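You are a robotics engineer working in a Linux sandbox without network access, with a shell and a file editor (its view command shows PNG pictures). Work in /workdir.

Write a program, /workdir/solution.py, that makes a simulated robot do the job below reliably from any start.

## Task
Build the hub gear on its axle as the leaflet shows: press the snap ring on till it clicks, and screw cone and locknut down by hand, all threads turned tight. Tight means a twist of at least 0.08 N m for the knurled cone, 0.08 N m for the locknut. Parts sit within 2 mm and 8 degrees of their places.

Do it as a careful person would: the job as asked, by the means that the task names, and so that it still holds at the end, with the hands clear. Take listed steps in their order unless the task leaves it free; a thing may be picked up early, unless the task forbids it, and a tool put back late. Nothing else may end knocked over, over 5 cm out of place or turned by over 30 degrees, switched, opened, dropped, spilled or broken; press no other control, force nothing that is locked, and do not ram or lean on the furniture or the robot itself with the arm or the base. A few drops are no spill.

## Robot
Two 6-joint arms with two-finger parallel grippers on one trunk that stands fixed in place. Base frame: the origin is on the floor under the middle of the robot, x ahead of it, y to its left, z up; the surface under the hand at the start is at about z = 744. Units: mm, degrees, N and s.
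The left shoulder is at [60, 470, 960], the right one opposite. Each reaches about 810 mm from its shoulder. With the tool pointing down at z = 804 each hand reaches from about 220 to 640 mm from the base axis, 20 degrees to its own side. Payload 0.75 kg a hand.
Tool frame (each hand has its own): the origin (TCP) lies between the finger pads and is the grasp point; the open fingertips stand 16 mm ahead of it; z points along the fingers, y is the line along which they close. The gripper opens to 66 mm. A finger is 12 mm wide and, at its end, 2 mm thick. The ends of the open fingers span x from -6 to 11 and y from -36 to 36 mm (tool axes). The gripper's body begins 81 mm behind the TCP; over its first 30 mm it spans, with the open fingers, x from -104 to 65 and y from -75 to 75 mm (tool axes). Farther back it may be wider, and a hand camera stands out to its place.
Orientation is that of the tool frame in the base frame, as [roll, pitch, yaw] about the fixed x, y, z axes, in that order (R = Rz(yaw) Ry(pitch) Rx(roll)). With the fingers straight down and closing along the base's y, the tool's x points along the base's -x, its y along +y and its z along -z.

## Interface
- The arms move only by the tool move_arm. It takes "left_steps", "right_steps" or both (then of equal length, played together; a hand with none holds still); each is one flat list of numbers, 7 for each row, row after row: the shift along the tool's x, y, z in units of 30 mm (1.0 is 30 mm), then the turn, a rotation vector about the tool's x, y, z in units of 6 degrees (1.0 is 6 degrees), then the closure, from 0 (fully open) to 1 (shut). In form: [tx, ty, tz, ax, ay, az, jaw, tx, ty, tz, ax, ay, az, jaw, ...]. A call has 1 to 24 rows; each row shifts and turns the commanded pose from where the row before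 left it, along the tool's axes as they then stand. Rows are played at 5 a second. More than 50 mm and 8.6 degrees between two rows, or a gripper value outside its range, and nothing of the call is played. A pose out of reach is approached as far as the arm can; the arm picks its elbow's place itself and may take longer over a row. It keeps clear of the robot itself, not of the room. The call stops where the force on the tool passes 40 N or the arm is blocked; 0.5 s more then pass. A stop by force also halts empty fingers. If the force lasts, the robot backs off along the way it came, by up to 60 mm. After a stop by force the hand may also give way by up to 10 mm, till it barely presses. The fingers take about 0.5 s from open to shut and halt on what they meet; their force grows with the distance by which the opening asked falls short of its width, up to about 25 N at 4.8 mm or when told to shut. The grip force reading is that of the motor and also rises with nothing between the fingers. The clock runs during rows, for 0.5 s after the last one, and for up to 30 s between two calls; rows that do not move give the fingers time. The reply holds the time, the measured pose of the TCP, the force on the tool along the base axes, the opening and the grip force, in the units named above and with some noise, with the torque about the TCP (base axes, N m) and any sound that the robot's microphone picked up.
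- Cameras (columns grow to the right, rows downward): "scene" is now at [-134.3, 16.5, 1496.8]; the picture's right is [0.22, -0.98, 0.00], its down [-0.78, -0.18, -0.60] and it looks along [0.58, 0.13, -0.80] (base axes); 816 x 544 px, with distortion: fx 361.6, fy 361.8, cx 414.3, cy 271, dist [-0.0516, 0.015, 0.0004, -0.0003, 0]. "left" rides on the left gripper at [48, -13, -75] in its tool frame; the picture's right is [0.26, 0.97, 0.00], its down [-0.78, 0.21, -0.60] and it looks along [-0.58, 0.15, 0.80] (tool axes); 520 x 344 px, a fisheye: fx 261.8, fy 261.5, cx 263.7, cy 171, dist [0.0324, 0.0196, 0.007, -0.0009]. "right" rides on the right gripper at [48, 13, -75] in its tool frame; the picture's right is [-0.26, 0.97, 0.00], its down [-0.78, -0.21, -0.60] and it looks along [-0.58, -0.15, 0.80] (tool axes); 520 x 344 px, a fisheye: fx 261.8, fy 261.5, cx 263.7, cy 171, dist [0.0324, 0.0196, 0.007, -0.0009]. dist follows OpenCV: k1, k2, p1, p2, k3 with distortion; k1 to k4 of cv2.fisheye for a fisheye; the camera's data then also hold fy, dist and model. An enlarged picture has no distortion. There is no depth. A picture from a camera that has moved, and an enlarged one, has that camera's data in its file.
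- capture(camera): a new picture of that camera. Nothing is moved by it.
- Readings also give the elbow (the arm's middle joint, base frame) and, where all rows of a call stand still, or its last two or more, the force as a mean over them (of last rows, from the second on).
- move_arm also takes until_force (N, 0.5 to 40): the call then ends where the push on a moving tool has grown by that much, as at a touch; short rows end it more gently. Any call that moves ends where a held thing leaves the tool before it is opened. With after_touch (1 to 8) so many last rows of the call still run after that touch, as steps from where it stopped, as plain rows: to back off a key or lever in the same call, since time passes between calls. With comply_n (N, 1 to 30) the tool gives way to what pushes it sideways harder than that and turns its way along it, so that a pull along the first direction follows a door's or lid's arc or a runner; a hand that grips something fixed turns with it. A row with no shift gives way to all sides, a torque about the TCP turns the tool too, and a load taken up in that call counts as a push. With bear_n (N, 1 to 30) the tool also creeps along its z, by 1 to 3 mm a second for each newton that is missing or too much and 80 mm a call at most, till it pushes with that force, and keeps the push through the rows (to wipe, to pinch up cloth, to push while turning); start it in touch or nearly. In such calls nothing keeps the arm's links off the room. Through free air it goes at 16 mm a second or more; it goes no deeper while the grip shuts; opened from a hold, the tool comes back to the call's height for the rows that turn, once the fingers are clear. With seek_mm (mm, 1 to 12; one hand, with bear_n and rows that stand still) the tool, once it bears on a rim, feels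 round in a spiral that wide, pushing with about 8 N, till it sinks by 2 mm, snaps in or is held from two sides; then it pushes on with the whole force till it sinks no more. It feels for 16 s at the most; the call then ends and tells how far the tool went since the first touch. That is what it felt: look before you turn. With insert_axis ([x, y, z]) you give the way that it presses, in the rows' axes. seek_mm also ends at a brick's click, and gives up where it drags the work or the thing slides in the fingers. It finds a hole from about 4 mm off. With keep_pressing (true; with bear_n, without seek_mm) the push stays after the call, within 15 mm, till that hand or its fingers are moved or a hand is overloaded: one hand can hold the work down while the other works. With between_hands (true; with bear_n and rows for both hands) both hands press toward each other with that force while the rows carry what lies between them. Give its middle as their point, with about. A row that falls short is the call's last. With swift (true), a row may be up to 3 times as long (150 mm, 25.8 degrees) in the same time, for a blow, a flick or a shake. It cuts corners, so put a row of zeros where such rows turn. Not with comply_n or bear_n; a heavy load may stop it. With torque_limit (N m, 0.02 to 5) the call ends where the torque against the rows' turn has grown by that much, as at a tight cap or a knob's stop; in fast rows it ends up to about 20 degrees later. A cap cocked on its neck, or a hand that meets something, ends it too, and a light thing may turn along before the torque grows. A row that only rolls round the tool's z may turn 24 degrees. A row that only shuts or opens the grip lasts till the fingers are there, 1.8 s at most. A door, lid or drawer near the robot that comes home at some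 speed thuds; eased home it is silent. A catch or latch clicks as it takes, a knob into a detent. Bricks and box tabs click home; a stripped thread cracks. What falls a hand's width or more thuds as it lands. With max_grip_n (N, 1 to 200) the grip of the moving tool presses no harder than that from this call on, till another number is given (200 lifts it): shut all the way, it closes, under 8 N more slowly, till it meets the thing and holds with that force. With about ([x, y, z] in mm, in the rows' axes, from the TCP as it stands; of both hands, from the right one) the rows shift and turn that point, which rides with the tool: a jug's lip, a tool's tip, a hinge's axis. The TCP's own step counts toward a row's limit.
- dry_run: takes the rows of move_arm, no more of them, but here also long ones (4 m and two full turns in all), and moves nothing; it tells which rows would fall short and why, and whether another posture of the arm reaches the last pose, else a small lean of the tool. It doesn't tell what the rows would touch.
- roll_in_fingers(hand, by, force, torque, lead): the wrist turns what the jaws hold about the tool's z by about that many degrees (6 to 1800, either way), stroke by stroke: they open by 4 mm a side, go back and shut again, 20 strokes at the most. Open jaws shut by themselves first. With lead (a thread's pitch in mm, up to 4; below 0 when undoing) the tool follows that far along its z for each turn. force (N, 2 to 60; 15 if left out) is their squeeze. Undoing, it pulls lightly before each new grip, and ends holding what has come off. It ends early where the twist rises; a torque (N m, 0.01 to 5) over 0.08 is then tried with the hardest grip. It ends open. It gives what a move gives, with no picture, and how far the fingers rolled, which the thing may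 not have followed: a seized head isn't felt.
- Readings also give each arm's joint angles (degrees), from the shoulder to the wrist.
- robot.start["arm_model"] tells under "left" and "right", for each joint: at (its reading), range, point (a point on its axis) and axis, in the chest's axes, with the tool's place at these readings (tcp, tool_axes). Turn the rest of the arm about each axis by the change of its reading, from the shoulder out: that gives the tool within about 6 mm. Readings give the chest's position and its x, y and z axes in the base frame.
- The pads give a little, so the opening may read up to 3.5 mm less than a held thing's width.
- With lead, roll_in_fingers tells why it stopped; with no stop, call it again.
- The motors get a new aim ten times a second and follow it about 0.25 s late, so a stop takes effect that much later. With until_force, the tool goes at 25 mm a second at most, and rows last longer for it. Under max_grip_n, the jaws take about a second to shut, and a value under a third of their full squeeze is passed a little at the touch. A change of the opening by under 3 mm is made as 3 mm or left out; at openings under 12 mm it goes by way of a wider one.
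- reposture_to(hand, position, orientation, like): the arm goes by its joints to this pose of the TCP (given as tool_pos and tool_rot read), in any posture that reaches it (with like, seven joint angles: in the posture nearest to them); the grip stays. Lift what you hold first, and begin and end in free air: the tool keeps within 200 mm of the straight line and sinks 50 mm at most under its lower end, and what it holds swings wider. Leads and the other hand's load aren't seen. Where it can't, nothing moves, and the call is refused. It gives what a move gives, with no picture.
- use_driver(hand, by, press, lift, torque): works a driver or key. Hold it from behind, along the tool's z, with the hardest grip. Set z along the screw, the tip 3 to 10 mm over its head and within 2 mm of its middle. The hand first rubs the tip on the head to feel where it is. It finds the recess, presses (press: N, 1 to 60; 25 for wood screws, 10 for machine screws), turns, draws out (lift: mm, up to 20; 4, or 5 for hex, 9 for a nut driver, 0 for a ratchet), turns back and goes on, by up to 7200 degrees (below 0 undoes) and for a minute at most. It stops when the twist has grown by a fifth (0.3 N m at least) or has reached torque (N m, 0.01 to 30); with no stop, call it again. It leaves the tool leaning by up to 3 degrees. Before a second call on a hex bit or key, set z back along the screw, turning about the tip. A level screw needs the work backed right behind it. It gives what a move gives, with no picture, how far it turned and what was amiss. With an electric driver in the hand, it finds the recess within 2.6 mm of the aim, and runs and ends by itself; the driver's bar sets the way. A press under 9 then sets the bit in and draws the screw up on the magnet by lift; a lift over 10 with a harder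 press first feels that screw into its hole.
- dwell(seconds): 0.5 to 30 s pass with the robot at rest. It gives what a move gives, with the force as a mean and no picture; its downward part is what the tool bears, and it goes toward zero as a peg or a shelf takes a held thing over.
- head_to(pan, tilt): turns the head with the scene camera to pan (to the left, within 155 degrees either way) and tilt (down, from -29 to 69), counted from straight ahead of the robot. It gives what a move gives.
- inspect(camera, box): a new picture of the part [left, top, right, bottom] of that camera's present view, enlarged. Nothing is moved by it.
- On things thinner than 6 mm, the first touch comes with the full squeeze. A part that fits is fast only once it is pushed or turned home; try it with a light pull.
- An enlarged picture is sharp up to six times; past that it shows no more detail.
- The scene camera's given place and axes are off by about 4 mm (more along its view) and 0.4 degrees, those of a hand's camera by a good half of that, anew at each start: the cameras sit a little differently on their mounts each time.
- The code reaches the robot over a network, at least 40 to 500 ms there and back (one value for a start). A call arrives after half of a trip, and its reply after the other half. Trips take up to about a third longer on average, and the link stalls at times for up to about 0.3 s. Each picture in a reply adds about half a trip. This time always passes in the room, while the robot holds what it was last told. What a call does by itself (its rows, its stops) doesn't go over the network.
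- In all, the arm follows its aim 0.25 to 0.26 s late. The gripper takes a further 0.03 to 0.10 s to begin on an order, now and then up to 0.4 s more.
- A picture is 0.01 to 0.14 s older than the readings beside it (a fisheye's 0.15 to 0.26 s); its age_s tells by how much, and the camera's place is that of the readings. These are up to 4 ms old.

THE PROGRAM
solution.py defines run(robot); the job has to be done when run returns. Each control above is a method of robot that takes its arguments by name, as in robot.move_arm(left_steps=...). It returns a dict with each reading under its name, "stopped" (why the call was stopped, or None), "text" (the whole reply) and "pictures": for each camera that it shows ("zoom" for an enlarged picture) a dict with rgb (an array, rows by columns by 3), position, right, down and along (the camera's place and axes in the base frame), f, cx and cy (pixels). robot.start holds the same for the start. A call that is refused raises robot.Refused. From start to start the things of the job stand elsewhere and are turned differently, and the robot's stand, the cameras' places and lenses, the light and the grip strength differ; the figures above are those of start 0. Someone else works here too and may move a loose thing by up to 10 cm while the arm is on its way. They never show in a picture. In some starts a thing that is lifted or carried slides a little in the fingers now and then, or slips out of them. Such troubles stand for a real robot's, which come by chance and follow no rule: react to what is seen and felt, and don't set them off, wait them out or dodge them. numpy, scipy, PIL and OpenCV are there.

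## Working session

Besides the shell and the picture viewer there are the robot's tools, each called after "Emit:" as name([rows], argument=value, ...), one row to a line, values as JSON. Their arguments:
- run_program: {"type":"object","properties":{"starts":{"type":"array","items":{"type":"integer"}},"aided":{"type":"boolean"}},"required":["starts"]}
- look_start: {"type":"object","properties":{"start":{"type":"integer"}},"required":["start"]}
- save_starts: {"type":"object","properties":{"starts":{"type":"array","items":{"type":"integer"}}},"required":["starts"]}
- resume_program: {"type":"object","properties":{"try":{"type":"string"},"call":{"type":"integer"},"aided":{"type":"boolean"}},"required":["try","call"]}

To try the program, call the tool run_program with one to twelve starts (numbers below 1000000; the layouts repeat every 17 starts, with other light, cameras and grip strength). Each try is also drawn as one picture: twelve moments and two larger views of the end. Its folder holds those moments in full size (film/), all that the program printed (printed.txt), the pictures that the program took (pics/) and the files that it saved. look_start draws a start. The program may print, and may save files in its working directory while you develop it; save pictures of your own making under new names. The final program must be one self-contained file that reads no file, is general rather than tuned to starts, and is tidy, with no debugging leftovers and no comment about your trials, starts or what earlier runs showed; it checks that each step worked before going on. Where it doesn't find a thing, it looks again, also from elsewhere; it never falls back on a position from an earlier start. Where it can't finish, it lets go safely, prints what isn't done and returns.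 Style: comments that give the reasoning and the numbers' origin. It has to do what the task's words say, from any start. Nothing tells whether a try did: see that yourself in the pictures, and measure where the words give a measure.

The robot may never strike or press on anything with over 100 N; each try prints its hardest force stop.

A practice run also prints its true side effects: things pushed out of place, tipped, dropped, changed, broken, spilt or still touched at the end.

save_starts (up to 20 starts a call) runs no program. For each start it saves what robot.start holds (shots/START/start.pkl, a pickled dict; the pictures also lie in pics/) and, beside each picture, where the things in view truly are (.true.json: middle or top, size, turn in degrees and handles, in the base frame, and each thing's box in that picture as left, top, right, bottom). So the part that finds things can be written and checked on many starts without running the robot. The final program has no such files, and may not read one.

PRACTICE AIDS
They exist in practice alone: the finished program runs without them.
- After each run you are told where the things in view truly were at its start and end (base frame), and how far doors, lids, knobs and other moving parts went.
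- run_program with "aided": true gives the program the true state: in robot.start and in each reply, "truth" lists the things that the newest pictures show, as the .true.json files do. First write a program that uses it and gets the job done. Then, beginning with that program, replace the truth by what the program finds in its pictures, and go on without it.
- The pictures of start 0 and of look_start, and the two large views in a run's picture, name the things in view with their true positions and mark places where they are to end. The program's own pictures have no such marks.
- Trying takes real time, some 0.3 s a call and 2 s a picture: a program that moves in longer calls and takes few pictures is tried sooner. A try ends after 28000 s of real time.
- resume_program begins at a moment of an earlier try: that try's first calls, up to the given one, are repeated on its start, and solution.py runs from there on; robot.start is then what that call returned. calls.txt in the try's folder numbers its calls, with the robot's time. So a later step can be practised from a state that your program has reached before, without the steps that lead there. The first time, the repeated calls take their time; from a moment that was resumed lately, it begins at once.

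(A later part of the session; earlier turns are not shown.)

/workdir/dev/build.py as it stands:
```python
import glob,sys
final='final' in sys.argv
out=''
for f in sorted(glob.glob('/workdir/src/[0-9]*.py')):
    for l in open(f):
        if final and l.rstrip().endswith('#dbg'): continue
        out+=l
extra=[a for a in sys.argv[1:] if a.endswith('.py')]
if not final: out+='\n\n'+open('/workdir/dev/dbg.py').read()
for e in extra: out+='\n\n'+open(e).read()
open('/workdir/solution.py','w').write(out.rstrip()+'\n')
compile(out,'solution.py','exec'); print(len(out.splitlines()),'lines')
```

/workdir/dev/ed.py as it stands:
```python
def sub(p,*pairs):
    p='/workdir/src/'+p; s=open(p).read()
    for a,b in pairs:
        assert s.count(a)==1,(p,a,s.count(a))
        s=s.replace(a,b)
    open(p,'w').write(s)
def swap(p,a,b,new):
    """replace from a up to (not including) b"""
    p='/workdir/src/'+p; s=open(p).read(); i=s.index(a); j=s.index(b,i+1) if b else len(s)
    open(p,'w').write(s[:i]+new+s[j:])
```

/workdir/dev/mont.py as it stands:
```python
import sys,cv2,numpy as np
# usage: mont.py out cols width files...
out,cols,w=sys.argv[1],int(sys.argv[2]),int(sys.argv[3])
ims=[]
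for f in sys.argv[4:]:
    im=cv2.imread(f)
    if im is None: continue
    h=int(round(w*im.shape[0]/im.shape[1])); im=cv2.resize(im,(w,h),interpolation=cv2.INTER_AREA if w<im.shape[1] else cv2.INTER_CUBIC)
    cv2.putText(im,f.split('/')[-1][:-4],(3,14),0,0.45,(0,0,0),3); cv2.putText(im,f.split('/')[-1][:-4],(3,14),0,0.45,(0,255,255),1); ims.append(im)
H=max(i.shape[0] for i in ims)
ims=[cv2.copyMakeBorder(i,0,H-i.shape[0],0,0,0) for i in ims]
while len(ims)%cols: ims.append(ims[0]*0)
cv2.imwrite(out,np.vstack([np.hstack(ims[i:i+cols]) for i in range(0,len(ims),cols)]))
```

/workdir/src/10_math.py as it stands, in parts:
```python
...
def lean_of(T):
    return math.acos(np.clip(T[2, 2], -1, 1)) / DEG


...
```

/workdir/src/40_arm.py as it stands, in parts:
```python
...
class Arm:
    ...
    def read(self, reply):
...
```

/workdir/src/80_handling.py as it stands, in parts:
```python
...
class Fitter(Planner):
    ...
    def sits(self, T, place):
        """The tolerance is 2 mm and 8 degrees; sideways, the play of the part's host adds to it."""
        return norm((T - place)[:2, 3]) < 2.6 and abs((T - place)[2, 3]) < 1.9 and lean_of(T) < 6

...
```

```bash
cd /workdir; python3 - <<'E'
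exec(open('/workdir/dev/ed.py').read())
sub('80_handling.py',
('''"""The tolerance is 2 mm and 8 degrees; sideways, the play of the part's host adds to it."""''',
'''"""The tolerance is 2 mm; sideways, the play of the part's host adds to it, and nothing can sit
        too low. A part that leans by more than the pictures' error has caught on a rim."""'''),
("abs((T - place)[2, 3]) < 1.9 and lean_of(T) < 6","-3 < (T - place)[2, 3] < 1.9 and lean_of(T) < 3.6"))
E
python3 dev/build.py; cp -r src src_bak_053
```

```text
2484 lines
```

Emit:
run_program(starts=[53,54,55,56,57,58,59,60,61,62,63,64])

```text
start 53: the program ran to its end; ended at 2345 s after 1865 calls; force stops 0; side effects: none; picture: runs/053_start53/film.png
truly, at the start (base frame, mm): ball cage middle [362.0, 82.0, 750.0], turned -82.0 degrees; ball cage middle [385.0, 25.0, 753.0], turned -90.0 degrees; planet carrier middle [460.0, 38.0, 753.0], turned -90.0 degrees; planet pin middle [402.0, -127.0, 754.0], turned -14.0 degrees; planet gear middle [332.0, -55.0, 751.0], turned -113.0 degrees; planet pin middle [426.0, -94.0, 754.0], turned -158.0 degrees; planet gear middle [322.0, -98.0, 753.0], turned -90.0 degrees; planet gear middle [328.0, -238.0, 749.0], turned -94.0 degrees; gear ring middle [561.0, 106.0, 755.0], turned 176.0 degrees; pawl middle [516.0, -181.0, 750.0], turned 172.0 degrees; pawl middle [449.0, -155.0, 750.0], turned 59.0 degrees; bronze clutch middle [385.0, -38.0, 754.0], turned -90.0 degrees; ball ring middle [548.0, -44.0, 753.0], turned -87.0 degrees; sprocket driver middle [442.0, -216.0, 755.0], turned -90.0 degrees; dust ring middle [542.0, -245.0, 753.0], turned -90.0 degrees; three-lug sprocket middle [588.0, -150.0, 755.0], turned -90.0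 degrees
truly, at the end (base frame, mm): ball cage middle [482.0, -80.0, 825.0], turned -42.0 degrees; ball cage middle [482.0, -80.0, 776.0], turned -90.0 degrees; planet carrier middle [482.0, -80.0, 784.0], turned 155.0 degrees; planet pin middle [498.0, -79.0, 792.0], turned -148.0 degrees; planet gear middle [475.0, -95.0, 794.0], turned -14.0 degrees; planet gear middle [473.0, -66.0, 794.0], turned -151.0 degrees; planet gear middle [498.0, -78.0, 794.0], turned 100.0 degrees; gear ring middle [482.0, -79.0, 800.0], turned 98.0 degrees; pawl middle [500.0, -77.0, 812.0], turned -82.0 degrees; bronze clutch middle [482.0, -80.0, 812.0], turned -90.0 degrees; ball ring middle [482.0, -80.0, 815.0], turned -95.0 degrees; sprocket driver middle [482.0, -80.0, 831.0], turned 31.0 degrees; dust ring middle [482.0, -80.0, 833.0], turned -84.0 degrees; three-lug sprocket middle [482.0, -80.0, 836.0], turned -90.0 degrees; snap ring middle [482.0, -80.0, 840.0], turned 97.0 degrees; knurled cone middle [482.0, -80.0, 847.0], turned -40.0 degrees
Done: the hub is built, the snap ring has clicked, and cone and locknut are tight.

start 54: the program ran to its end; ended at 2416 s after 1721 calls; force stops 0; side effects: none; picture: runs/053_start54/film.png
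truly, at the start (base frame, mm): ball cage middle [435.0, 38.0, 753.0], turned -90.0 degrees; ball cage middle [435.0, -25.0, 753.0], turned -90.0 degrees; planet carrier middle [510.0, -12.0, 753.0], turned -90.0 degrees; planet pin middle [527.0, 37.0, 754.0], turned 54.0 degrees; planet gear middle [381.0, -60.0, 749.0], turned -104.0 degrees; planet gear middle [405.0, -120.0, 749.0], turned -87.0 degrees; planet gear middle [377.0, -186.0, 751.0], turned -97.0 degrees; gear ring middle [617.0, 31.0, 755.0], turned -104.0 degrees; pawl middle [559.0, -74.0, 750.0], turned -154.0 degrees; pawl middle [384.0, -280.0, 750.0], turned 45.0 degrees; bronze clutch middle [450.0, -74.0, 750.0], turned -101.0 degrees; ball ring middle [638.0, -114.0, 753.0], turned -115.0 degrees; sprocket driver middle [511.0, -221.0, 755.0], turned -54.0 degrees; dust ring middle [592.0, -295.0, 753.0], turned -90.0 degrees; three-lug sprocket middle [638.0, -200.0, 755.0], turned -90.0 degrees; snap ring middle [435.0, -290.0, 755.0], turned -90.0 degrees
truly, at the end (base frame, mm): ball cage middle [532.0, -130.0, 825.0], turned -112.0 degrees; ball cage middle [532.0, -130.0, 776.0], turned -94.0 degrees; planet carrier middle [532.0, -130.0, 784.0], turned 144.0 degrees; planet gear middle [526.0, -115.0, 794.0], turned -108.0 degrees; planet gear middle [548.0, -132.0, 794.0], turned -62.0 degrees; planet pin middle [494.0, -75.0, 747.0], turned 70.0 degrees; planet gear middle [522.0, -144.0, 794.0], turned -103.0 degrees; gear ring middle [532.0, -130.0, 800.0], turned -89.0 degrees; pawl middle [515.0, -130.0, 812.0], turned 92.0 degrees; ball ring middle [532.0, -130.0, 815.0], turned -84.0 degrees; sprocket driver middle [532.0, -130.0, 831.0], turned -88.0 degrees; dust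 ring middle [532.0, -131.0, 833.0], turned -94.0 degrees; three-lug sprocket middle [532.0, -130.0, 836.0], turned -88.0 degrees; snap ring middle [532.0, -130.0, 840.0], turned 162.0 degrees; knurled cone middle [532.0, -130.0, 847.0], turned -72.0 degrees; locknut middle [532.0, -130.0, 856.0], turned 16.0 degrees
T: the pawl is not where it was.
T: the fingers did not get hold of the locknut.
Done: the hub is built, the snap ring has clicked, and cone and locknut are tight.

start 55: the program ran to its end; ended at 2232 s after 1558 calls; force stops 0; side effects: none; picture: runs/053_start55/film.png
truly, at the start (base frame, mm): ball cage middle [285.0, 138.0, 753.0], turned -90.0 degrees; ball cage middle [285.0, 75.0, 753.0], turned -90.0 degrees; planet carrier middle [360.0, 88.0, 753.0], turned -90.0 degrees; planet pin middle [274.0, -106.0, 754.0], turned -51.0 degrees; planet gear middle [235.0, 68.0, 749.0], turned -74.0 degrees; planet pin middle [500.0, 117.0, 754.0], turned 113.0 degrees; planet gear middle [233.0, 24.0, 749.0], turned -72.0 degrees; planet gear middle [242.0, -82.0, 749.0], turned -93.0 degrees; gear ring middle [448.0, 133.0, 755.0], turned -90.0 degrees; pawl middle [206.0, -183.0, 750.0], turned 19.0 degrees; pawl middle [350.0, -168.0, 750.0], turned 55.0 degrees; bronze clutch middle [325.0, 30.0, 750.0], turned -76.0 degrees; ball ring middle [451.0, -10.0, 753.0], turned -103.0 degrees; sprocket driver middle [402.0, -124.0, 755.0], turned -73.0 degrees; dust ring middle [442.0, -195.0, 753.0], turned -90.0 degrees; three-lug sprocket middle [488.0, -100.0, 755.0], turned -90.0 degrees
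truly, at the end (base frame, mm): ball cage middle [382.0, -30.0, 825.0], turned -176.0 degrees; ball cage middle [382.0, -30.0, 776.0], turned -143.0 degrees; planet carrier middle [382.0, -30.0, 784.0], turned -91.0 degrees; planet pin middle [399.0, -30.0, 792.0], turned 164.0 degrees; planet gear middle [374.0, -15.0, 794.0], turned 3.0 degrees; planet gear middle [373.0, -44.0, 794.0], turned 147.0 degrees; planet gear middle [399.0, -30.0, 794.0], turned -91.0 degrees; gear ring middle [382.0, -30.0, 800.0], turned -91.0 degrees; pawl middle [400.0, -30.0, 812.0], turned -91.0 degrees; pawl middle [365.0, -30.0, 812.0], turned 90.0 degrees; bronze clutch middle [382.0, -30.0, 812.0], turned -88.0 degrees; ball ring middle [382.0, -30.0, 815.0], turned -25.0 degrees; sprocket driver middle [382.0, -30.0, 831.0], turned -88.0 degrees; dust ring middle [382.0, -30.0, 833.0], turned -114.0 degrees; three-lug sprocket middle [382.0, -30.0, 836.0], turned -88.0 degrees; snap ring middle [382.0, -30.0, 840.0], turned 54.0 degrees
T: the right arm was stopped: stopped in row 6 (right hand): the held thing left the tool.
Done: the hub is built, the snap ring has clicked, and cone and locknut are tight.

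start 56: the program ran to its end; ended at 2200 s after 1754 calls; force stops 0; side effects: none; picture: runs/053_start56/film.png
truly, at the start (base frame, mm): ball cage middle [385.0, 88.0, 753.0], turned -90.0 degrees; ball cage middle [341.0, 27.0, 747.0], turned -87.0 degrees; planet carrier middle [460.0, 37.0, 753.0], turned -97.0 degrees; planet gear middle [323.0, -36.0, 751.0], turned -94.0 degrees; planet pin middle [424.0, -147.0, 754.0], turned -28.0 degrees; planet gear middle [345.0, -183.0, 749.0], turned -96.0 degrees; planet pin middle [450.0, 90.0, 754.0], turned -145.0 degrees; planet gear middle [322.0, -148.0, 753.0], turned -90.0 degrees; gear ring middle [541.0, 84.0, 755.0], turned -99.0 degrees; pawl middle [477.0, -233.0, 750.0], turned 79.0 degrees; bronze clutch middle [377.0, -20.0, 752.0], turned -86.0 degrees; ball ring middle [587.0, -9.0, 753.0], turned 23.0 degrees; sprocket driver middle [477.0, -159.0, 755.0], turned -102.0 degrees; dust ring middle [542.0, -245.0, 753.0], turned -90.0 degrees; three-lug sprocket middle [588.0, -150.0, 755.0], turned -90.0 degrees; snap ring middle [385.0, -240.0, 755.0], turned -90.0 degrees
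truly, at the end (base frame, mm): ball cage middle [482.0, -80.0, 825.0], turned -55.0 degrees; ball cage middle [482.0, -80.0, 776.0], turned -171.0 degrees; planet carrier middle [482.0, -80.0, 784.0], turned 146.0 degrees; planet gear middle [473.0, -94.0, 794.0], turned -113.0 degrees; planet pin middle [475.0, -65.0, 792.0], turned -87.0 degrees; planet gear middle [475.0, -65.0, 794.0], turned 109.0 degrees; planet gear middle [499.0, -81.0, 794.0], turned 68.0 degrees; gear ring middle [481.0, -80.0, 800.0], turned -90.0 degrees; pawl middle [499.0, -80.0, 812.0], turned -90.0 degrees; bronze clutch middle [482.0, -80.0, 812.0], turned 180.0 degrees; ball ring middle [482.0, -80.0, 815.0], turned 4.0 degrees; sprocket driver middle [482.0, -80.0, 831.0], turned -91.0 degrees; dust ring middle [482.0, -80.0, 833.0], turned -89.0 degrees; three-lug sprocket middle [482.0, -80.0, 836.0], turned -91.0 degrees; snap ring middle [482.0, -80.0, 840.0], turned 112.0 degrees; knurled cone middle [482.0, -80.0, 847.0], turned -53.0 degrees
Done: the hub is built, the snap ring has clicked, and cone and locknut are tight.

start 57: the program ran to its end; ended at 2248 s after 1436 calls; force stops 0; side effects: none; picture: runs/053_start57/film.png
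truly, at the start (base frame, mm): ball cage middle [335.0, 238.0, 753.0], turned -90.0 degrees; ball cage middle [335.0, 175.0, 753.0], turned -90.0 degrees; planet carrier middle [410.0, 188.0, 753.0], turned -90.0 degrees; planet pin middle [383.0, 237.0, 754.0], turned -141.0 degrees; planet gear middle [292.0, 143.0, 749.0], turned -97.0 degrees; planet pin middle [346.0, 110.0, 754.0], turned -50.0 degrees; planet gear middle [346.0, 80.0, 749.0], turned -100.0 degrees; planet pin middle [353.0, 140.0, 754.0], turned 60.0 degrees; planet gear middle [287.0, -60.0, 749.0], turned -90.0 degrees; gear ring middle [503.0, 240.0, 755.0], turned -95.0 degrees; pawl middle [390.0, 127.0, 750.0], turned 110.0 degrees; pawl middle [553.0, -64.0, 750.0], turned -74.0 degrees; bronze clutch middle [430.0, -6.0, 750.0], turned -86.0 degrees; ball ring middle [516.0, 133.0, 753.0], turned 62.0 degrees; sprocket driver middle [402.0, -78.0, 755.0], turned -86.0 degrees; dust ring middle [492.0, -95.0, 753.0], turned -90.0 degrees
truly, at the end (base frame, mm): ball cage middle [432.0, 70.0, 825.0], turned 162.0 degrees; ball cage middle [432.0, 70.0, 776.0], turned -10.0 degrees; planet carrier middle [432.0, 70.0, 784.0], turned 30.0 degrees; planet gear middle [448.0, 70.0, 794.0], turned 90.0 degrees; planet pin middle [424.0, 55.0, 792.0], turned 152.0 degrees; planet gear middle [423.0, 84.0, 794.0], turned 180.0 degrees; planet gear middle [424.0, 55.0, 794.0], turned -164.0 degrees; gear ring middle [432.0, 71.0, 800.0], turned -90.0 degrees; pawl middle [415.0, 71.0, 812.0], turned 90.0 degrees; bronze clutch middle [432.0, 70.0, 812.0], turned -90.0 degrees; ball ring middle [432.0, 70.0, 815.0], turned 115.0 degrees; sprocket driver middle [432.0, 70.0, 831.0],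 turned -89.0 degrees; dust ring middle [432.0, 70.0, 833.0], turned -54.0 degrees; three-lug sprocket middle [432.0, 70.0, 836.0], turned -90.0 degrees; snap ring middle [432.0, 70.0, 840.0], turned -168.0 degrees; knurled cone middle [432.0, 70.0, 847.0], turned -102.0 degrees
Done: the hub is built, the snap ring has clicked, and cone and locknut are tight.

start 58: the program ran to its end; ended at 2824 s after 1924 calls; force stops 0; side effects: none; picture: runs/053_start58/film.png
truly, at the start (base frame, mm): ball cage middle [385.0, 138.0, 753.0], turned -90.0 degrees; ball cage middle [385.0, 75.0, 753.0], turned -90.0 degrees; planet carrier middle [460.0, 88.0, 753.0], turned -90.0 degrees; planet gear middle [342.0, 50.0, 749.0], turned -68.0 degrees; planet gear middle [418.0, 18.0, 749.0], turned -90.0 degrees; planet gear middle [326.0, -34.0, 749.0], turned -85.0 degrees; gear ring middle [555.0, 123.0, 755.0], turned -95.0 degrees; pawl middle [339.0, -179.0, 750.0], turned 70.0 degrees; pawl middle [535.0, -82.0, 750.0], turned 155.0 degrees; bronze clutch middle [365.0, -4.0, 750.0], turned -106.0 degrees; ball ring middle [595.0, 17.0, 753.0], turned -113.0 degrees; sprocket driver middle [457.0, -177.0, 755.0], turned -87.0 degrees; dust ring middle [542.0, -195.0, 753.0], turned -90.0 degrees; three-lug sprocket middle [588.0, -100.0, 755.0], turned -90.0 degrees; snap ring middle [385.0, -190.0, 755.0], turned -90.0 degrees; knurled cone middle [452.0, -121.0, 748.0], turned -81.0 degrees
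truly, at the end (base frame, mm): ball cage middle [482.0, -30.0, 825.0], turned -172.0 degrees; ball cage middle [482.0, -30.0, 776.0], turned 58.0 degrees; planet carrier middle [482.0, -30.0, 784.0], turned 31.0 degrees; planet gear middle [474.0, -15.0, 794.0], turned -127.0 degrees; planet gear middle [498.0, -30.0, 794.0], turned -125.0 degrees; planet gear middle [474.0, -44.0, 794.0], turned -104.0 degrees; gear ring middle [482.0, -30.0, 800.0], turned -91.0 degrees; pawl middle [500.0, -30.0, 812.0], turned -91.0 degrees; bronze clutch middle [482.0, -30.0, 812.0], turned -90.0 degrees; ball ring middle [482.0, -30.0, 815.0], turned -138.0 degrees; sprocket driver middle [482.0, -30.0, 831.0], turned 28.0 degrees; dust ring middle [482.0, -30.0, 833.0], turned -49.0 degrees; three-lug sprocket middle [482.0, -30.0, 836.0], turned -92.0 degrees; snap ring middle [482.0, -30.0, 840.0], turned 53.0 degrees; knurled cone middle [482.0, -30.0, 847.0], turned -116.0 degrees; locknut middle [482.0, -30.0, 856.0], turned 30.0 degrees
Done: the hub is built, the snap ring has clicked, and cone and locknut are tight.

start 59: the program ran to its end; ended at 2033 s after 1492 calls; force stops 0; side effects: none; picture: runs/053_start59/film.png
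truly, at the start (base frame, mm): ball cage middle [335.0, 38.0, 753.0], turned -90.0 degrees; ball cage middle [286.0, -44.0, 751.0], turned -86.0 degrees; planet carrier middle [410.0, -12.0, 753.0], turned -90.0 degrees; planet pin middle [344.0, -11.0, 754.0], turned -8.0 degrees; planet gear middle [294.0, -113.0, 749.0], turned -64.0 degrees; planet pin middle [413.0, -60.0, 754.0], turned 21.0 degrees; planet gear middle [367.0, -114.0, 749.0], turned -75.0 degrees; planet pin middle [483.0, -55.0, 754.0], turned -61.0 degrees; planet gear middle [399.0, -209.0, 749.0], turned -73.0 degrees; gear ring middle [489.0, 18.0, 755.0], turned -164.0 degrees; pawl middle [477.0, -96.0, 750.0], turned 160.0 degrees; pawl middle [485.0, -180.0, 750.0], turned -99.0 degrees; bronze clutch middle [332.0, -69.0, 752.0], turned -79.0 degrees; ball ring middle [536.0, -80.0, 753.0], turned -91.0 degrees; sprocket driver middle [418.0, -275.0, 755.0], turned -72.0 degrees; dust ring middle [492.0, -295.0, 753.0], turned -90.0 degrees
truly, at the end (base frame, mm): ball cage middle [432.0, -130.0, 825.0], turned -44.0 degrees; ball cage middle [432.0, -130.0, 776.0], turned -52.0 degrees; planet carrier middle [432.0, -130.0, 784.0], turned -88.0 degrees; planet gear middle [425.0, -145.0, 794.0], turned 83.0 degrees; planet gear middle [449.0, -129.0, 794.0], turned 163.0 degrees; planet gear middle [423.0, -115.0, 794.0], turned -29.0 degrees; gear ring middle [432.0, -130.0, 800.0], turned -90.0 degrees; bronze clutch middle [432.0, -130.0, 812.0], turned 179.0 degrees; ball ring middle [432.0, -130.0, 815.0], turned -29.0 degrees; sprocket driver middle [432.0, -130.0, 831.0], turned 152.0 degrees; dust ring middle [432.0, -130.0, 833.0], turned -23.0 degrees; three-lug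 sprocket middle [432.0, -130.0, 836.0], turned 32.0 degrees; snap ring middle [432.0, -130.0, 840.0], turned 162.0 degrees; knurled cone middle [432.0, -130.0, 847.0], turned 141.0 degrees; locknut middle [432.0, -130.0, 856.0], turned 150.0 degrees; fifteen-tooth cog middle [358.0, -402.0, 761.0], turned -90.0 degrees
T: the planet gear is not where it was.
Done: the hub is built, the snap ring has clicked, and cone and locknut are tight.

start 60: the program ran to its end; ended at 4150 s after 1859 calls; force stops 0; side effects: none; picture: runs/053_start60/film.png
truly, at the start (base frame, mm): ball cage middle [385.0, 38.0, 753.0], turned -90.0 degrees; ball cage middle [385.0, -25.0, 753.0], turned -90.0 degrees; planet carrier middle [460.0, -12.0, 753.0], turned -90.0 degrees; planet pin middle [413.0, -161.0, 754.0], turned 153.0 degrees; planet gear middle [333.0, -64.0, 749.0], turned -104.0 degrees; planet pin middle [438.0, -180.0, 754.0], turned -46.0 degrees; planet gear middle [333.0, -152.0, 751.0], turned -98.0 degrees; planet pin middle [446.0, 41.0, 754.0], turned 59.0 degrees; planet gear middle [322.0, -198.0, 753.0], turned -90.0 degrees; gear ring middle [545.0, -27.0, 755.0], turned 96.0 degrees; pawl middle [332.0, -282.0, 750.0], turned -100.0 degrees; pawl middle [524.0, -210.0, 750.0], turned 126.0 degrees; bronze clutch middle [385.0, -88.0, 754.0], turned -90.0 degrees; ball ring middle [580.0, -109.0, 753.0], turned -1.0 degrees; sprocket driver middle [447.0, -250.0, 756.0], turned -93.0 degrees; dust ring middle [542.0, -295.0, 753.0], turned -90.0 degrees
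truly, at the end (base frame, mm): ball cage middle [482.0, -130.0, 825.0], turned -49.0 degrees; ball cage middle [482.0, -130.0, 776.0], turned -101.0 degrees; planet carrier middle [482.0, -130.0, 784.0], turned 149.0 degrees; planet pin middle [473.0, -144.0, 792.0], turned -105.0 degrees; planet gear middle [474.0, -115.0, 794.0], turned 76.0 degrees; planet pin middle [474.0, -115.0, 792.0], turned -81.0 degrees; planet gear middle [473.0, -144.0, 794.0], turned -20.0 degrees; planet gear middle [499.0, -130.0, 794.0], turned 40.0 degrees; gear ring middle [482.0, -131.0, 800.0], turned 89.0 degrees; pawl middle [500.0, -131.0, 812.0], turned -91.0 degrees; bronze clutch middle [482.0, -130.0, 812.0], turned -180.0 degrees; ball ring middle [482.0, -130.0, 815.0], turned -14.0 degrees; sprocket driver middle [504.0, -326.0, 755.0], turned -93.0 degrees; dust ring middle [496.0, -243.0, 745.0], turned -165.0 degrees; three-lug sprocket middle [588.0, -200.0, 755.0], turned -90.0 degrees; snap ring middle [385.0, -290.0, 755.0], turned -90.0 degrees
T: the right arm was stopped: stopped in row 8 (right hand): the held thing left the tool.
T: the fingers did not get hold of the sprocket driver.
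Not done: the sprocket driver could not be fitted, so this and all later steps of the leaflet are left.

start 61: the program ran to its end; ended at 2023 s after 1435 calls; force stops 0; side effects: none; picture: runs/053_start61/film.png
truly, at the start (base frame, mm): ball cage middle [335.0, 38.0, 753.0], turned -90.0 degrees; ball cage middle [335.0, -25.0, 753.0], turned -90.0 degrees; planet carrier middle [410.0, -12.0, 753.0], turned -90.0 degrees; planet pin middle [371.0, -58.0, 754.0], turned -55.0 degrees; planet gear middle [272.0, -98.0, 753.0], turned -90.0 degrees; planet pin middle [423.0, -80.0, 754.0], turned 102.0 degrees; planet gear middle [300.0, -154.0, 749.0], turned -69.0 degrees; planet gear middle [284.0, -262.0, 749.0], turned -96.0 degrees; gear ring middle [491.0, 28.0, 755.0], turned -98.0 degrees; pawl middle [481.0, -231.0, 750.0], turned 83.0 degrees; pawl middle [353.0, -179.0, 750.0], turned -128.0 degrees; bronze clutch middle [367.0, -94.0, 750.0], turned -94.0 degrees; ball ring middle [520.0, -96.0, 753.0], turned 23.0 degrees; sprocket driver middle [414.0, -209.0, 755.0], turned -80.0 degrees; dust ring middle [492.0, -295.0, 753.0], turned -90.0 degrees; three-lug sprocket middle [538.0, -200.0, 755.0], turned -90.0 degrees
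truly, at the end (base frame, mm): ball cage middle [432.0, -130.0, 825.0], turned -31.0 degrees; ball cage middle [432.0, -130.0, 776.0], turned -94.0 degrees; planet carrier middle [432.0, -130.0, 784.0], turned -94.0 degrees; planet pin middle [423.0, -144.0, 792.0], turned -16.0 degrees; planet gear middle [425.0, -115.0, 794.0], turned 13.0 degrees; planet pin middle [449.0, -131.0, 792.0], turned -4.0 degrees; planet gear middle [423.0, -144.0, 794.0], turned 161.0 degrees; planet gear middle [449.0, -131.0, 794.0], turned -83.0 degrees; gear ring middle [431.0, -130.0, 800.0], turned -95.0 degrees; pawl middle [449.0, -132.0, 812.0], turned -94.0 degrees; pawl middle [414.0, -129.0, 812.0], turned 85.0 degrees; bronze clutch middle [432.0, -130.0, 812.0], turned 90.0 degrees; ball ring middle [432.0, -130.0, 815.0], turned 45.0 degrees; sprocket driver middle [432.0, -130.0, 831.0], turned 149.0 degrees; dust ring middle [432.0, -130.0, 833.0], turned -93.0 degrees; three-lug sprocket middle [432.0, -130.0, 836.0], turned -91.0 degrees
T: the right arm was stopped: stopped in row 15 (right hand): the held thing left the tool.
Done: the hub is built, the snap ring has clicked, and cone and locknut are tight.

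start 62: the program ran to its end; ended at 2004 s after 1523 calls; force stops 0; side effects: none; picture: runs/053_start62/film.png
truly, at the start (base frame, mm): ball cage middle [385.0, 88.0, 753.0], turned -90.0 degrees; ball cage middle [385.0, 25.0, 753.0], turned -90.0 degrees; planet carrier middle [460.0, 38.0, 753.0], turned -90.0 degrees; planet pin middle [332.0, -2.0, 754.0], turned 99.0 degrees; planet gear middle [347.0, -53.0, 749.0], turned -71.0 degrees; planet pin middle [479.0, -157.0, 754.0], turned -48.0 degrees; planet gear middle [347.0, -189.0, 749.0], turned -92.0 degrees; planet pin middle [484.0, -20.0, 754.0], turned -57.0 degrees; planet gear middle [322.0, -148.0, 753.0], turned -90.0 degrees; gear ring middle [536.0, 63.0, 755.0], turned -176.0 degrees; pawl middle [525.0, -143.0, 750.0], turned -105.0 degrees; pawl middle [429.0, -247.0, 750.0], turned 96.0 degrees; bronze clutch middle [413.0, -58.0, 750.0], turned -96.0 degrees; ball ring middle [575.0, -63.0, 753.0], turned -80.0 degrees; sprocket driver middle [474.0, -210.0, 755.0], turned -84.0 degrees; dust ring middle [542.0, -245.0, 753.0], turned -90.0 degrees
truly, at the end (base frame, mm): ball cage middle [482.0, -80.0, 825.0], turned -138.0 degrees; ball cage middle [482.0, -80.0, 776.0], turned -56.0 degrees; planet carrier middle [482.0, -80.0, 784.0], turned 150.0 degrees; planet pin middle [499.0, -80.0, 792.0], turned -153.0 degrees; planet gear middle [473.0, -94.0, 794.0], turned -20.0 degrees; planet gear middle [474.0, -66.0, 794.0], turned 102.0 degrees; planet gear middle [499.0, -79.0, 794.0], turned 54.0 degrees; gear ring middle [482.0, -80.0, 800.0], turned 91.0 degrees; pawl middle [500.0, -80.0, 812.0], turned -90.0 degrees; bronze clutch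 middle [482.0, -80.0, 812.0], turned -88.0 degrees; ball ring middle [482.0, -80.0, 815.0], turned -74.0 degrees; sprocket driver middle [482.0, -80.0, 831.0], turned 29.0 degrees; dust ring middle [482.0, -80.0, 833.0], turned -85.0 degrees; three-lug sprocket middle [482.0, -80.0, 836.0], turned -91.0 degrees; snap ring middle [482.0, -80.0, 840.0], turned 52.0 degrees; knurled cone middle [482.0, -80.0, 847.0], turned -82.0 degrees
Done: the hub is built, the snap ring has clicked, and cone and locknut are tight.

start 63: the program ran to its end; ended at 1968 s after 1401 calls; force stops 0; side effects: none; picture: runs/053_start63/film.png
truly, at the start (base frame, mm): ball cage middle [385.0, 38.0, 753.0], turned -90.0 degrees; ball cage middle [385.0, -25.0, 753.0], turned -90.0 degrees; planet carrier middle [460.0, -12.0, 753.0], turned -90.0 degrees; planet pin middle [430.0, -221.0, 754.0], turned 88.0 degrees; planet gear middle [331.0, -115.0, 749.0], turned -95.0 degrees; planet pin middle [347.0, -13.0, 754.0], turned -49.0 degrees; planet gear middle [326.0, -164.0, 749.0], turned -86.0 degrees; planet gear middle [341.0, -237.0, 749.0], turned -82.0 degrees; gear ring middle [573.0, -20.0, 755.0], turned 115.0 degrees; pawl middle [420.0, -151.0, 750.0], turned -57.0 degrees; pawl middle [415.0, -186.0, 750.0], turned 104.0 degrees; bronze clutch middle [385.0, -88.0, 754.0], turned -90.0 degrees; ball ring middle [573.0, -103.0, 753.0], turned 88.0 degrees; sprocket driver middle [461.0, -273.0, 755.0], turned -76.0 degrees; dust ring middle [542.0, -295.0, 753.0], turned -90.0 degrees; three-lug sprocket middle [588.0, -200.0, 755.0], turned -90.0 degrees
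truly, at the end (base frame, mm): ball cage middle [482.0, -130.0, 825.0], turned -41.0 degrees; ball cage middle [482.0, -130.0, 776.0], turned -18.0 degrees; planet carrier middle [482.0, -130.0, 784.0], turned -90.0 degrees; planet pin middle [474.0, -115.0, 792.0], turned 83.0 degrees; planet gear middle [474.0, -116.0, 794.0], turned -114.0 degrees; planet gear middle [499.0, -130.0, 794.0], turned -27.0 degrees; planet gear middle [473.0, -145.0, 794.0], turned 52.0 degrees; gear ring middle [482.0, -130.0, 800.0], turned 89.0 degrees; pawl middle [500.0, -131.0, 812.0], turned -90.0 degrees; pawl middle [465.0, -131.0, 812.0], turned 89.0 degrees; bronze clutch middle [482.0, -130.0, 812.0], turned -88.0 degrees; ball ring middle [482.0, -130.0, 815.0], turned 83.0 degrees; sprocket driver middle [482.0, -130.0, 831.0], turned 150.0 degrees; dust ring middle [482.0, -130.0, 833.0], turned -90.0 degrees; three-lug sprocket middle [482.0, -130.0, 836.0], turned -90.0 degrees; snap ring middle [482.0, -130.0, 840.0], turned 90.0 degrees
T: the gear ring is not where it was.
Done: the hub is built, the snap ring has clicked, and cone and locknut are tight.

start 64: the program ran to its end; ended at 1997 s after 1399 calls; force stops 0; side effects: none; picture: runs/053_start64/film.png
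truly, at the start (base frame, mm): ball cage middle [285.0, 138.0, 753.0], turned -90.0 degrees; ball cage middle [285.0, 75.0, 753.0], turned -90.0 degrees; planet carrier middle [360.0, 88.0, 753.0], turned -90.0 degrees; planet gear middle [246.0, 21.0, 749.0], turned -88.0 degrees; planet gear middle [328.0, -126.0, 749.0], turned -77.0 degrees; planet pin middle [417.0, -129.0, 754.0], turned -25.0 degrees; planet gear middle [249.0, -83.0, 749.0], turned -75.0 degrees; gear ring middle [457.0, 98.0, 755.0], turned 108.0 degrees; pawl middle [252.0, -39.0, 750.0], turned 111.0 degrees; pawl middle [296.0, -97.0, 750.0], turned 63.0 degrees; bronze clutch middle [290.0, 33.0, 750.0], turned -96.0 degrees; ball ring middle [485.0, -15.0, 753.0], turned -164.0 degrees; sprocket driver middle [373.0, -180.0, 755.0], turned -90.0 degrees; dust ring middle [442.0, -195.0, 753.0], turned -90.0 degrees; three-lug sprocket middle [488.0, -100.0, 755.0], turned -90.0 degrees; snap ring middle [285.0, -190.0, 755.0], turned -90.0 degrees
truly, at the end (base frame, mm): ball cage middle [382.0, -30.0, 825.0], turned -100.0 degrees; ball cage middle [382.0, -30.0, 776.0], turned -104.0 degrees; planet carrier middle [382.0, -30.0, 784.0], turned -88.0 degrees; planet gear middle [399.0, -29.0, 794.0], turned -104.0 degrees; planet gear middle [374.0, -45.0, 794.0], turned 59.0 degrees; planet pin middle [399.0, -29.0, 792.0], turned -180.0 degrees; planet gear middle [373.0, -15.0, 794.0], turned 67.0 degrees; gear ring middle [382.0, -30.0, 800.0], turned 91.0 degrees; pawl middle [365.0, -30.0, 812.0], turned 91.0 degrees; pawl middle [400.0, -30.0, 812.0], turned -89.0 degrees; bronze clutch middle [382.0, -30.0, 812.0], turned -178.0 degrees; ball ring middle [382.0,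 -30.0, 815.0], turned 132.0 degrees; sprocket driver middle [382.0, -30.0, 831.0], turned 30.0 degrees; dust ring middle [382.0, -30.0, 833.0], turned 67.0 degrees; three-lug sprocket middle [382.0, -30.0, 836.0], turned -89.0 degrees; snap ring middle [382.0, -30.0, 840.0], turned 49.0 degrees
Done: the hub is built, the snap ring has clicked, and cone and locknut are tight.
```

```bash
cd /workdir; f=runs/053_start54/log.txt; grep -n "planet pin" $f | cut -c1-170; n=$(grep -n "choose planet pin" $f | head -1 | cut -d: -f1); m=$(grep -n "choose gear ring" $f | head -1 | cut -d: -f1); sed -n "${n},${m}p" $f | grep -v -E "^    (redo|approach)" | cut -c1-170
```

```text
3:   lost ['ball cage', 'ball cage', 'planet carrier', 'planet pin', 'planet pin', 'planet pin', 'planet gear', 'planet gear', 'planet gear', 'gear ring', 'pawl', 'pawl',
19:   found planet pin 1.10 [ -19.49 -147.73   -0.  ] 0 1
20:   found planet pin 1.09 [ -5.36 166.22  -0.  ] 0 0
23:   found planet pin 1.02 [ 69.14 103.11   0.02] 0 1
57:  choose planet pin direct 6.1 pick 1.9 seat 2.6 lean 0
58:    loose planet pin score 0.74 lean 1 [-0.5   1.46  0.57] [529.63  34.69 745.77]
59:  pick planet pin right cost 6.1 b 234 tilt -34 turn 228 lift 3.0 slope 0
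63:    held planet pin score 0.69 w 4.9 [-0.08  0.31 -0.27 -0.21 -0.36 -0.22]
64:    held planet pin score 0.64 w 4.9 [ 0.05  0.02 -0.39  0.11 -0.02  0.08]
69:    held planet pin score 0.66 w 4.9 [ 0.08 -0.03 -0.1   0.14  0.07  0.09]
70:    check planet pin score 0.75 [0.01 0.1  2.4  0.64 0.34 0.  ]
72:  choose planet pin direct 5.5 pick 0.8 seat 4.0 lean 1
73:    loose planet pin score 0.65 lean 5 [ 1.1   0.88 -0.62] [ 514.45 -279.7   744.57]
74:    loose planet pin score 0.86 lean 7 [ 1.09  0.6  -0.31] [ 515.54 -279.1   744.26]
75:  pick planet pin right cost 6.3 b 96 tilt -22 turn 18 lift 3.0 slope 0
79:    held planet pin score 0.62 w 4.9 [-2.09 -1.12  2.39  2.94 -2.95  1.38]
80:    held planet pin score 0.68 w 4.9 [-0.24 -0.66 -0.4   1.89 -1.08  0.67]
85:    held planet pin score 0.73 w 4.9 [ 1.03  0.16 -1.69  0.01  0.7   0.09]
86:    held planet pin score 0.73 w 4.9 [ 0.08 -0.   -0.17  0.08 -0.02 -0.08]
91:    held planet pin score 0.72 w 4.9 [ 0.06  0.   -0.1   0.04  0.01 -0.04]
96:    held planet pin score 0.73 w 4.9 [-0.03 -0.02  0.09  0.01  0.01 -0.06]
102:    held planet pin score 0.69 w 4.9 [-0.29 -0.13  1.66 -0.08  1.77 -0.1 ]
107:    held planet pin score 0.76 w 4.9 [ 0.13  0.08 -0.5  -0.08 -0.33 -0.05]
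108:    check planet pin score 0.56 [ 0.73 -0.1   2.19  1.08  0.53  0.  ]
118:  choose planet pin direct 7.2 pick 3.5 seat 2.8 lean 1
119:    loose planet pin score 0.77 lean 0 [0.34 1.44 0.24] [604.45 -29.06 745.46]
120:  pick planet pin right cost 7.3 b 204 tilt -40 turn 258 lift 3.0 slope 0
124:    held planet pin score 0.65 w 4.6 [-0.24  0.17 -0.39  0.2   0.02  0.16]
125:    held planet pin score 0.62 w 4.3 [ 0.06  0.1  -0.11 -0.03  0.02 -0.02]
130:    held planet pin score 0.61 w 4.9 [-0.36 -0.02  0.12 -0.24 -0.85 -0.13]
135:    held planet pin score 0.69 w 4.9 [ 0.41  0.39  0.08 -0.81  1.15 -0.68]
136:    check planet pin score 0.74 [-0.25 -0.14  2.66 -0.2   0.48 -0.  ]
  choose planet pin direct 6.1 pick 1.9 seat 2.6 lean 0
    loose planet pin score 0.74 lean 1 [-0.5   1.46  0.57] [529.63  34.69 745.77]
  pick planet pin right cost 6.1 b 234 tilt -34 turn 228 lift 3.0 slope 0
    shut: miss [-0.28  0.7   0.38] 
    shut: width 4.9 of 6
    held planet pin score 0.69 w 4.9 [-0.08  0.31 -0.27 -0.21 -0.36 -0.22]
    held planet pin score 0.64 w 4.9 [ 0.05  0.02 -0.39  0.11 -0.02  0.08]
    built planet carrier score 0.89 [ -0.54   0.19  -1.08  -0.03   0.08 120.32]
    sink 3:0.0 -0:-0.0 [-0.02  0.23]
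    attempt 0: above -0.3 lift 3.0 mouth 7
    held planet pin score 0.66 w 4.9 [ 0.08 -0.03 -0.1   0.14  0.07  0.09]
    check planet pin score 0.75 [0.01 0.1  2.4  0.64 0.34 0.  ]
== checkpoint 03_201 call 201
  choose planet pin direct 5.5 pick 0.8 seat 4.0 lean 1
    loose planet pin score 0.65 lean 5 [ 1.1   0.88 -0.62] [ 514.45 -279.7   744.57]
    loose planet pin score 0.86 lean 7 [ 1.09  0.6  -0.31] [ 515.54 -279.1   744.26]
  pick planet pin right cost 6.3 b 96 tilt -22 turn 18 lift 3.0 slope 0
    shut: miss [0.15 0.25 0.05] 
    shut: width 4.9 of 6
    held planet pin score 0.62 w 4.9 [-2.09 -1.12  2.39  2.94 -2.95  1.38]
    held planet pin score 0.68 w 4.9 [-0.24 -0.66 -0.4   1.89 -1.08  0.67]
    built planet carrier score 0.81 [ -0.44   0.43  -0.01   0.47  -0.2  119.98]
    sink 3:0.0 -0:1.3 -2:2.7 -3:3.9 [ 0.55 -0.61]
    attempt 0: above 1.0 lift 3.0 mouth 7
    held planet pin score 0.73 w 4.9 [ 1.03  0.16 -1.69  0.01  0.7   0.09]
    held planet pin score 0.73 w 4.9 [ 0.08 -0.   -0.17  0.08 -0.02 -0.08]
    built planet carrier score 0.81 [ -0.26   0.21  -0.43   0.51  -0.24 119.65]
    sink 3:0.0 -0:3.5 -1:4.4 [-0.    1.25]
    attempt 1: above 3.1 lift 3.0 mouth 7
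    held planet pin score 0.72 w 4.9 [ 0.06  0.   -0.1   0.04  0.01 -0.04]
    built planet carrier score 0.77 [ -0.14   0.05  -0.43   0.5   -0.2  119.12]
    sink 4:0.0 -0:3.8 [1.15 1.11]
    attempt 2: above 3.5 lift 3.0 mouth 7
    held planet pin score 0.73 w 4.9 [-0.03 -0.02  0.09  0.01  0.01 -0.06]
    built planet carrier score 0.81 [ -0.     0.23  -0.2    0.49  -0.21 118.43]
    sink 5:0.0 1:2.7 -1:4.4 [0.96 1.9 ]
    attempt 3: above 3.5 lift 3.0 mouth 7
    held planet pin score 0.69 w 4.9 [-0.29 -0.13  1.66 -0.08  1.77 -0.1 ]
    built planet carrier score 0.80 [ -0.02   0.17  -0.27   0.5   -0.21 118.14]
    sink 5:0.0 0:2.0 -2:4.2 -4:5.8 [1.27 0.38]
    attempt 4: above 1.8 lift 3.0 mouth 7
    held planet pin score 0.76 w 4.9 [ 0.13  0.08 -0.5  -0.08 -0.33 -0.05]
    check planet pin score 0.56 [ 0.73 -0.1   2.19  1.08  0.53  0.  ]
== checkpoint 04_292 call 292
  stroke planet carrier right by -118 tilt 14 cost 1.4
    built planet carrier score 0.73 [ -0.1   -0.39  -1.05   0.28  -0.02 116.34]
    shut: miss [-0.16 -0.44  0.14] 
    shut: width 57.2 of 58
    twists 0.01 w 57.2  [ 0.74 -0.49  0.49]
    built planet carrier score 0.66 [-0.5   0.47 -0.28  0.18 -0.1  -2.21]
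  choose planet pin direct 7.2 pick 3.5 seat 2.8 lean 1
    loose planet pin score 0.77 lean 0 [0.34 1.44 0.24] [604.45 -29.06 745.46]
  pick planet pin right cost 7.3 b 204 tilt -40 turn 258 lift 3.0 slope 0
    shut: miss [ 0.13 -0.14  0.25] 
    shut: width 4.6 of 6
    held planet pin score 0.65 w 4.6 [-0.24  0.17 -0.39  0.2   0.02  0.16]
    held planet pin score 0.62 w 4.3 [ 0.06  0.1  -0.11 -0.03  0.02 -0.02]
    built planet carrier score 0.62 [-0.88  0.25 -1.12  0.03  0.2  -2.  ]
    sink 3:0.0 -0:3.4 -1:4.4 [1.13 1.14]
    attempt 0: above 3.1 lift 3.0 mouth 7
    held planet pin score 0.61 w 4.9 [-0.36 -0.02  0.12 -0.24 -0.85 -0.13]
    built planet carrier score 0.62 [-0.86  0.33 -1.13 -0.05  0.33 -5.85]
    sink 3:0.0 -0:1.7 -2:1.4 [-0.57 -0.23]
    attempt 1: above -0.6 lift 3.0 mouth 7
    held planet pin score 0.69 w 4.9 [ 0.41  0.39  0.08 -0.81  1.15 -0.68]
    check planet pin score 0.74 [-0.25 -0.14  2.66 -0.2   0.48 -0.  ]
== checkpoint 05_358 call 358
  choose planet gear direct 3.1 pick 1.1 seat 2.0 lean 17
    loose planet gear score 0.83 lean 17 [-0.22 -0.65 -0.44] [ 377.98 -189.42  746.73]
  pick planet gear right cost 3.2 b 54 tilt 14 turn 216 lift 0.0 slope 0
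    shut: miss [-0.29  0.49 -0.21] 
    shut: width 15.4 of 17
    held planet gear score 0.86 w 15.4 [ 0.55  0.39  0.38 -1.85 -0.05  0.13]
    held planet gear score 0.86 w 15.4 [ 0.05  0.04 -0.14 -0.03 -0.03 -0.03]
    built planet carrier score 0.78 [-0.68  0.08 -0.6  -0.04  0.4  -6.81]
    sink 12:0.0 7:-1.0 3:-0.2 -2:1.3 [0.62 0.22]
    attempt 0: above -0.2 lift 0.0 mouth 13
    held planet gear score 0.87 w 15.4 [-0.   -0.04 -0.02  0.27 -0.15 -0.07]
    check planet gear score 0.86 [ 0.81  0.14  1.62  0.3  -0.29  0.01]
== checkpoint 06_391 call 391
  choose planet gear direct 4.3 pick 1.0 seat 2.9 lean 0
    loose planet gear score 0.70 lean 1 [ 0.04 -0.06 -0.23] [ 407.41 -121.97  744.95]
  pick planet gear right cost 4.4 b 150 tilt -10 turn 120 lift 1.3 slope 0
    shut: miss [-0.43 -0.19 -0.07] 
    shut: width 15.1 of 17
    held planet gear score 0.77 w 15.1 [-0.06  0.23 -0.01  0.08 -0.08 -0.05]
    held planet gear score 0.70 w 15.1 [-0.09 -0.08  0.15  0.27  0.09  0.08]
    built planet carrier score 0.92 [ 0.38 -0.01 -0.15 -0.    0.08 -6.56]
    sink 11:0.0 7:-0.2 2:-0.4 0:-0.2 [-0.32  0.58]
    attempt 0: above -0.2 lift 1.3 mouth 13
    held planet gear score 0.62 w 15.1 [-0.02  0.06 -0.16 -0.15 -0.33 -0.17]
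    check planet gear score 0.79 [-0.55 -0.14  1.89  0.86 -0.47  0.08]
== checkpoint 07_424 call 424
  choose planet gear direct 5.1 pick 1.4 seat 3.6 lean 0
    loose planet gear score 0.92 lean 1 [-0.31  0.5   0.35] [382.83 -61.74 745.53]
  pick planet gear right cost 5.2 b 300 tilt -4 turn 330 lift 0.0 slope 0
    shut: miss [0.96 0.27 1.3 ] 
    shut: width 15.1 of 17
    held planet gear score 0.79 w 15.1 [-0.26  0.31  0.14  0.   -0.1  -0.02]
    held planet gear score 0.79 w 15.1 [ 0.11 -0.02 -0.12  0.27  0.15  0.09]
    built planet carrier score 0.81 [-0.27 -0.15 -0.85  0.    0.61 -6.34]
    sink 16:0.0 12:1.8 9:4.0 [3.58 2.3 ]
    attempt 0: above 12.9 lift 0.0 mouth 13
    held planet gear score 0.80 w 15.1 [-0.11 -0.14  0.27  0.19 -0.06  0.02]
    built planet carrier score 0.82 [-0.18 -0.15 -0.31  0.16  0.06 -7.71]
    sink 12:0.0 8:4.0 [-0.32  0.92]
    attempt 1: above 11.6 lift 0.0 mouth 13
    held planet gear score 0.77 w 15.1 [ 0.01  0.02 -0.1   0.01 -0.09 -0.  ]
    built planet carrier score 0.83 [ 0.05 -0.01 -0.51  0.14 -0.03 -6.26]
    sink 12:0.0 7:0.9 4:0.5 -0:0.1 -2:2.3 [0.57 0.3 ]
    attempt 2: above -0.2 lift 0.0 mouth 13
    held planet gear score 0.81 w 15.1 [-0.09 -0.05  0.11 -0.27 -0.34 -0.07]
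    check planet gear score 0.85 [ 0.64 -0.    1.99  0.05 -0.24  0.16]
== checkpoint 08_481 call 481
  choose gear ring direct inf pick 3.9 seat 1.6 lean 0
```

```bash
cd /workdir/runs/053_start54; ls dbg | sed -n 18,75p | tr '\n' ' '; grep -n -E "heard|Trouble" log.txt | head; python3 ../../dev/mont.py /workdir/m0.jpg 4 400 $(ls dbg/* | sed -n 20,55p | grep -E "built|check|held-planet-pin" | sed -n 3,22p)
```

```text
018_fingers.jpg 019_stand.jpg 020_stand.jpg 021_stand.jpg 022_stand.jpg 023_stand.jpg 024_stand.jpg 025_stand.jpg 026_stand.jpg 027_far-ball-cage.jpg 028_held-ball-cage.jpg 029_held-ball-cage.jpg 030_stand.jpg 031_held-ball-cage.jpg 032_check-ball-cage.jpg 033_far-planet-carrier.jpg 034_held-planet-carrier.jpg 035_held-planet-carrier.jpg 036_stand.jpg 037_held-planet-carrier.jpg 038_check-planet-carrier.jpg 039_far-planet-pin.jpg 040_held-planet-pin.jpg 041_held-planet-pin.jpg 042_built-planet-carrier.jpg 043_held-planet-pin.jpg 044_check-planet-pin.jpg 045_far-planet-pin.jpg 046_far-planet-pin.jpg 047_held-planet-pin.jpg 048_held-planet-pin.jpg 049_built-planet-carrier.jpg 050_held-planet-pin.jpg 051_held-planet-pin.jpg 052_built-planet-carrier.jpg 053_held-planet-pin.jpg 054_built-planet-carrier.jpg 055_held-planet-pin.jpg 056_built-planet-carrier.jpg 057_held-planet-pin.jpg 058_built-planet-carrier.jpg 059_held-planet-pin.jpg 060_check-planet-pin.jpg 061_built-planet-carrier.jpg 062_built-planet-carrier.jpg 063_far-planet-pin.jpg 064_held-planet-pin.jpg 065_held-planet-pin.jpg 066_built-planet-carrier.jpg 067_held-planet-pin.jpg 068_built-planet-carrier.jpg 069_held-planet-pin.jpg 070_check-planet-pin.jpg 071_far-planet-gear.jpg 072_held-planet-gear.jpg 073_held-planet-gear.jpg 074_built-planet-carrier.jpg 075_held-planet-gear.jpg 227:Trouble: the pawl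 is not where it was.
396:    heard snap
560:Trouble: the fingers did not get hold of the locknut.
```

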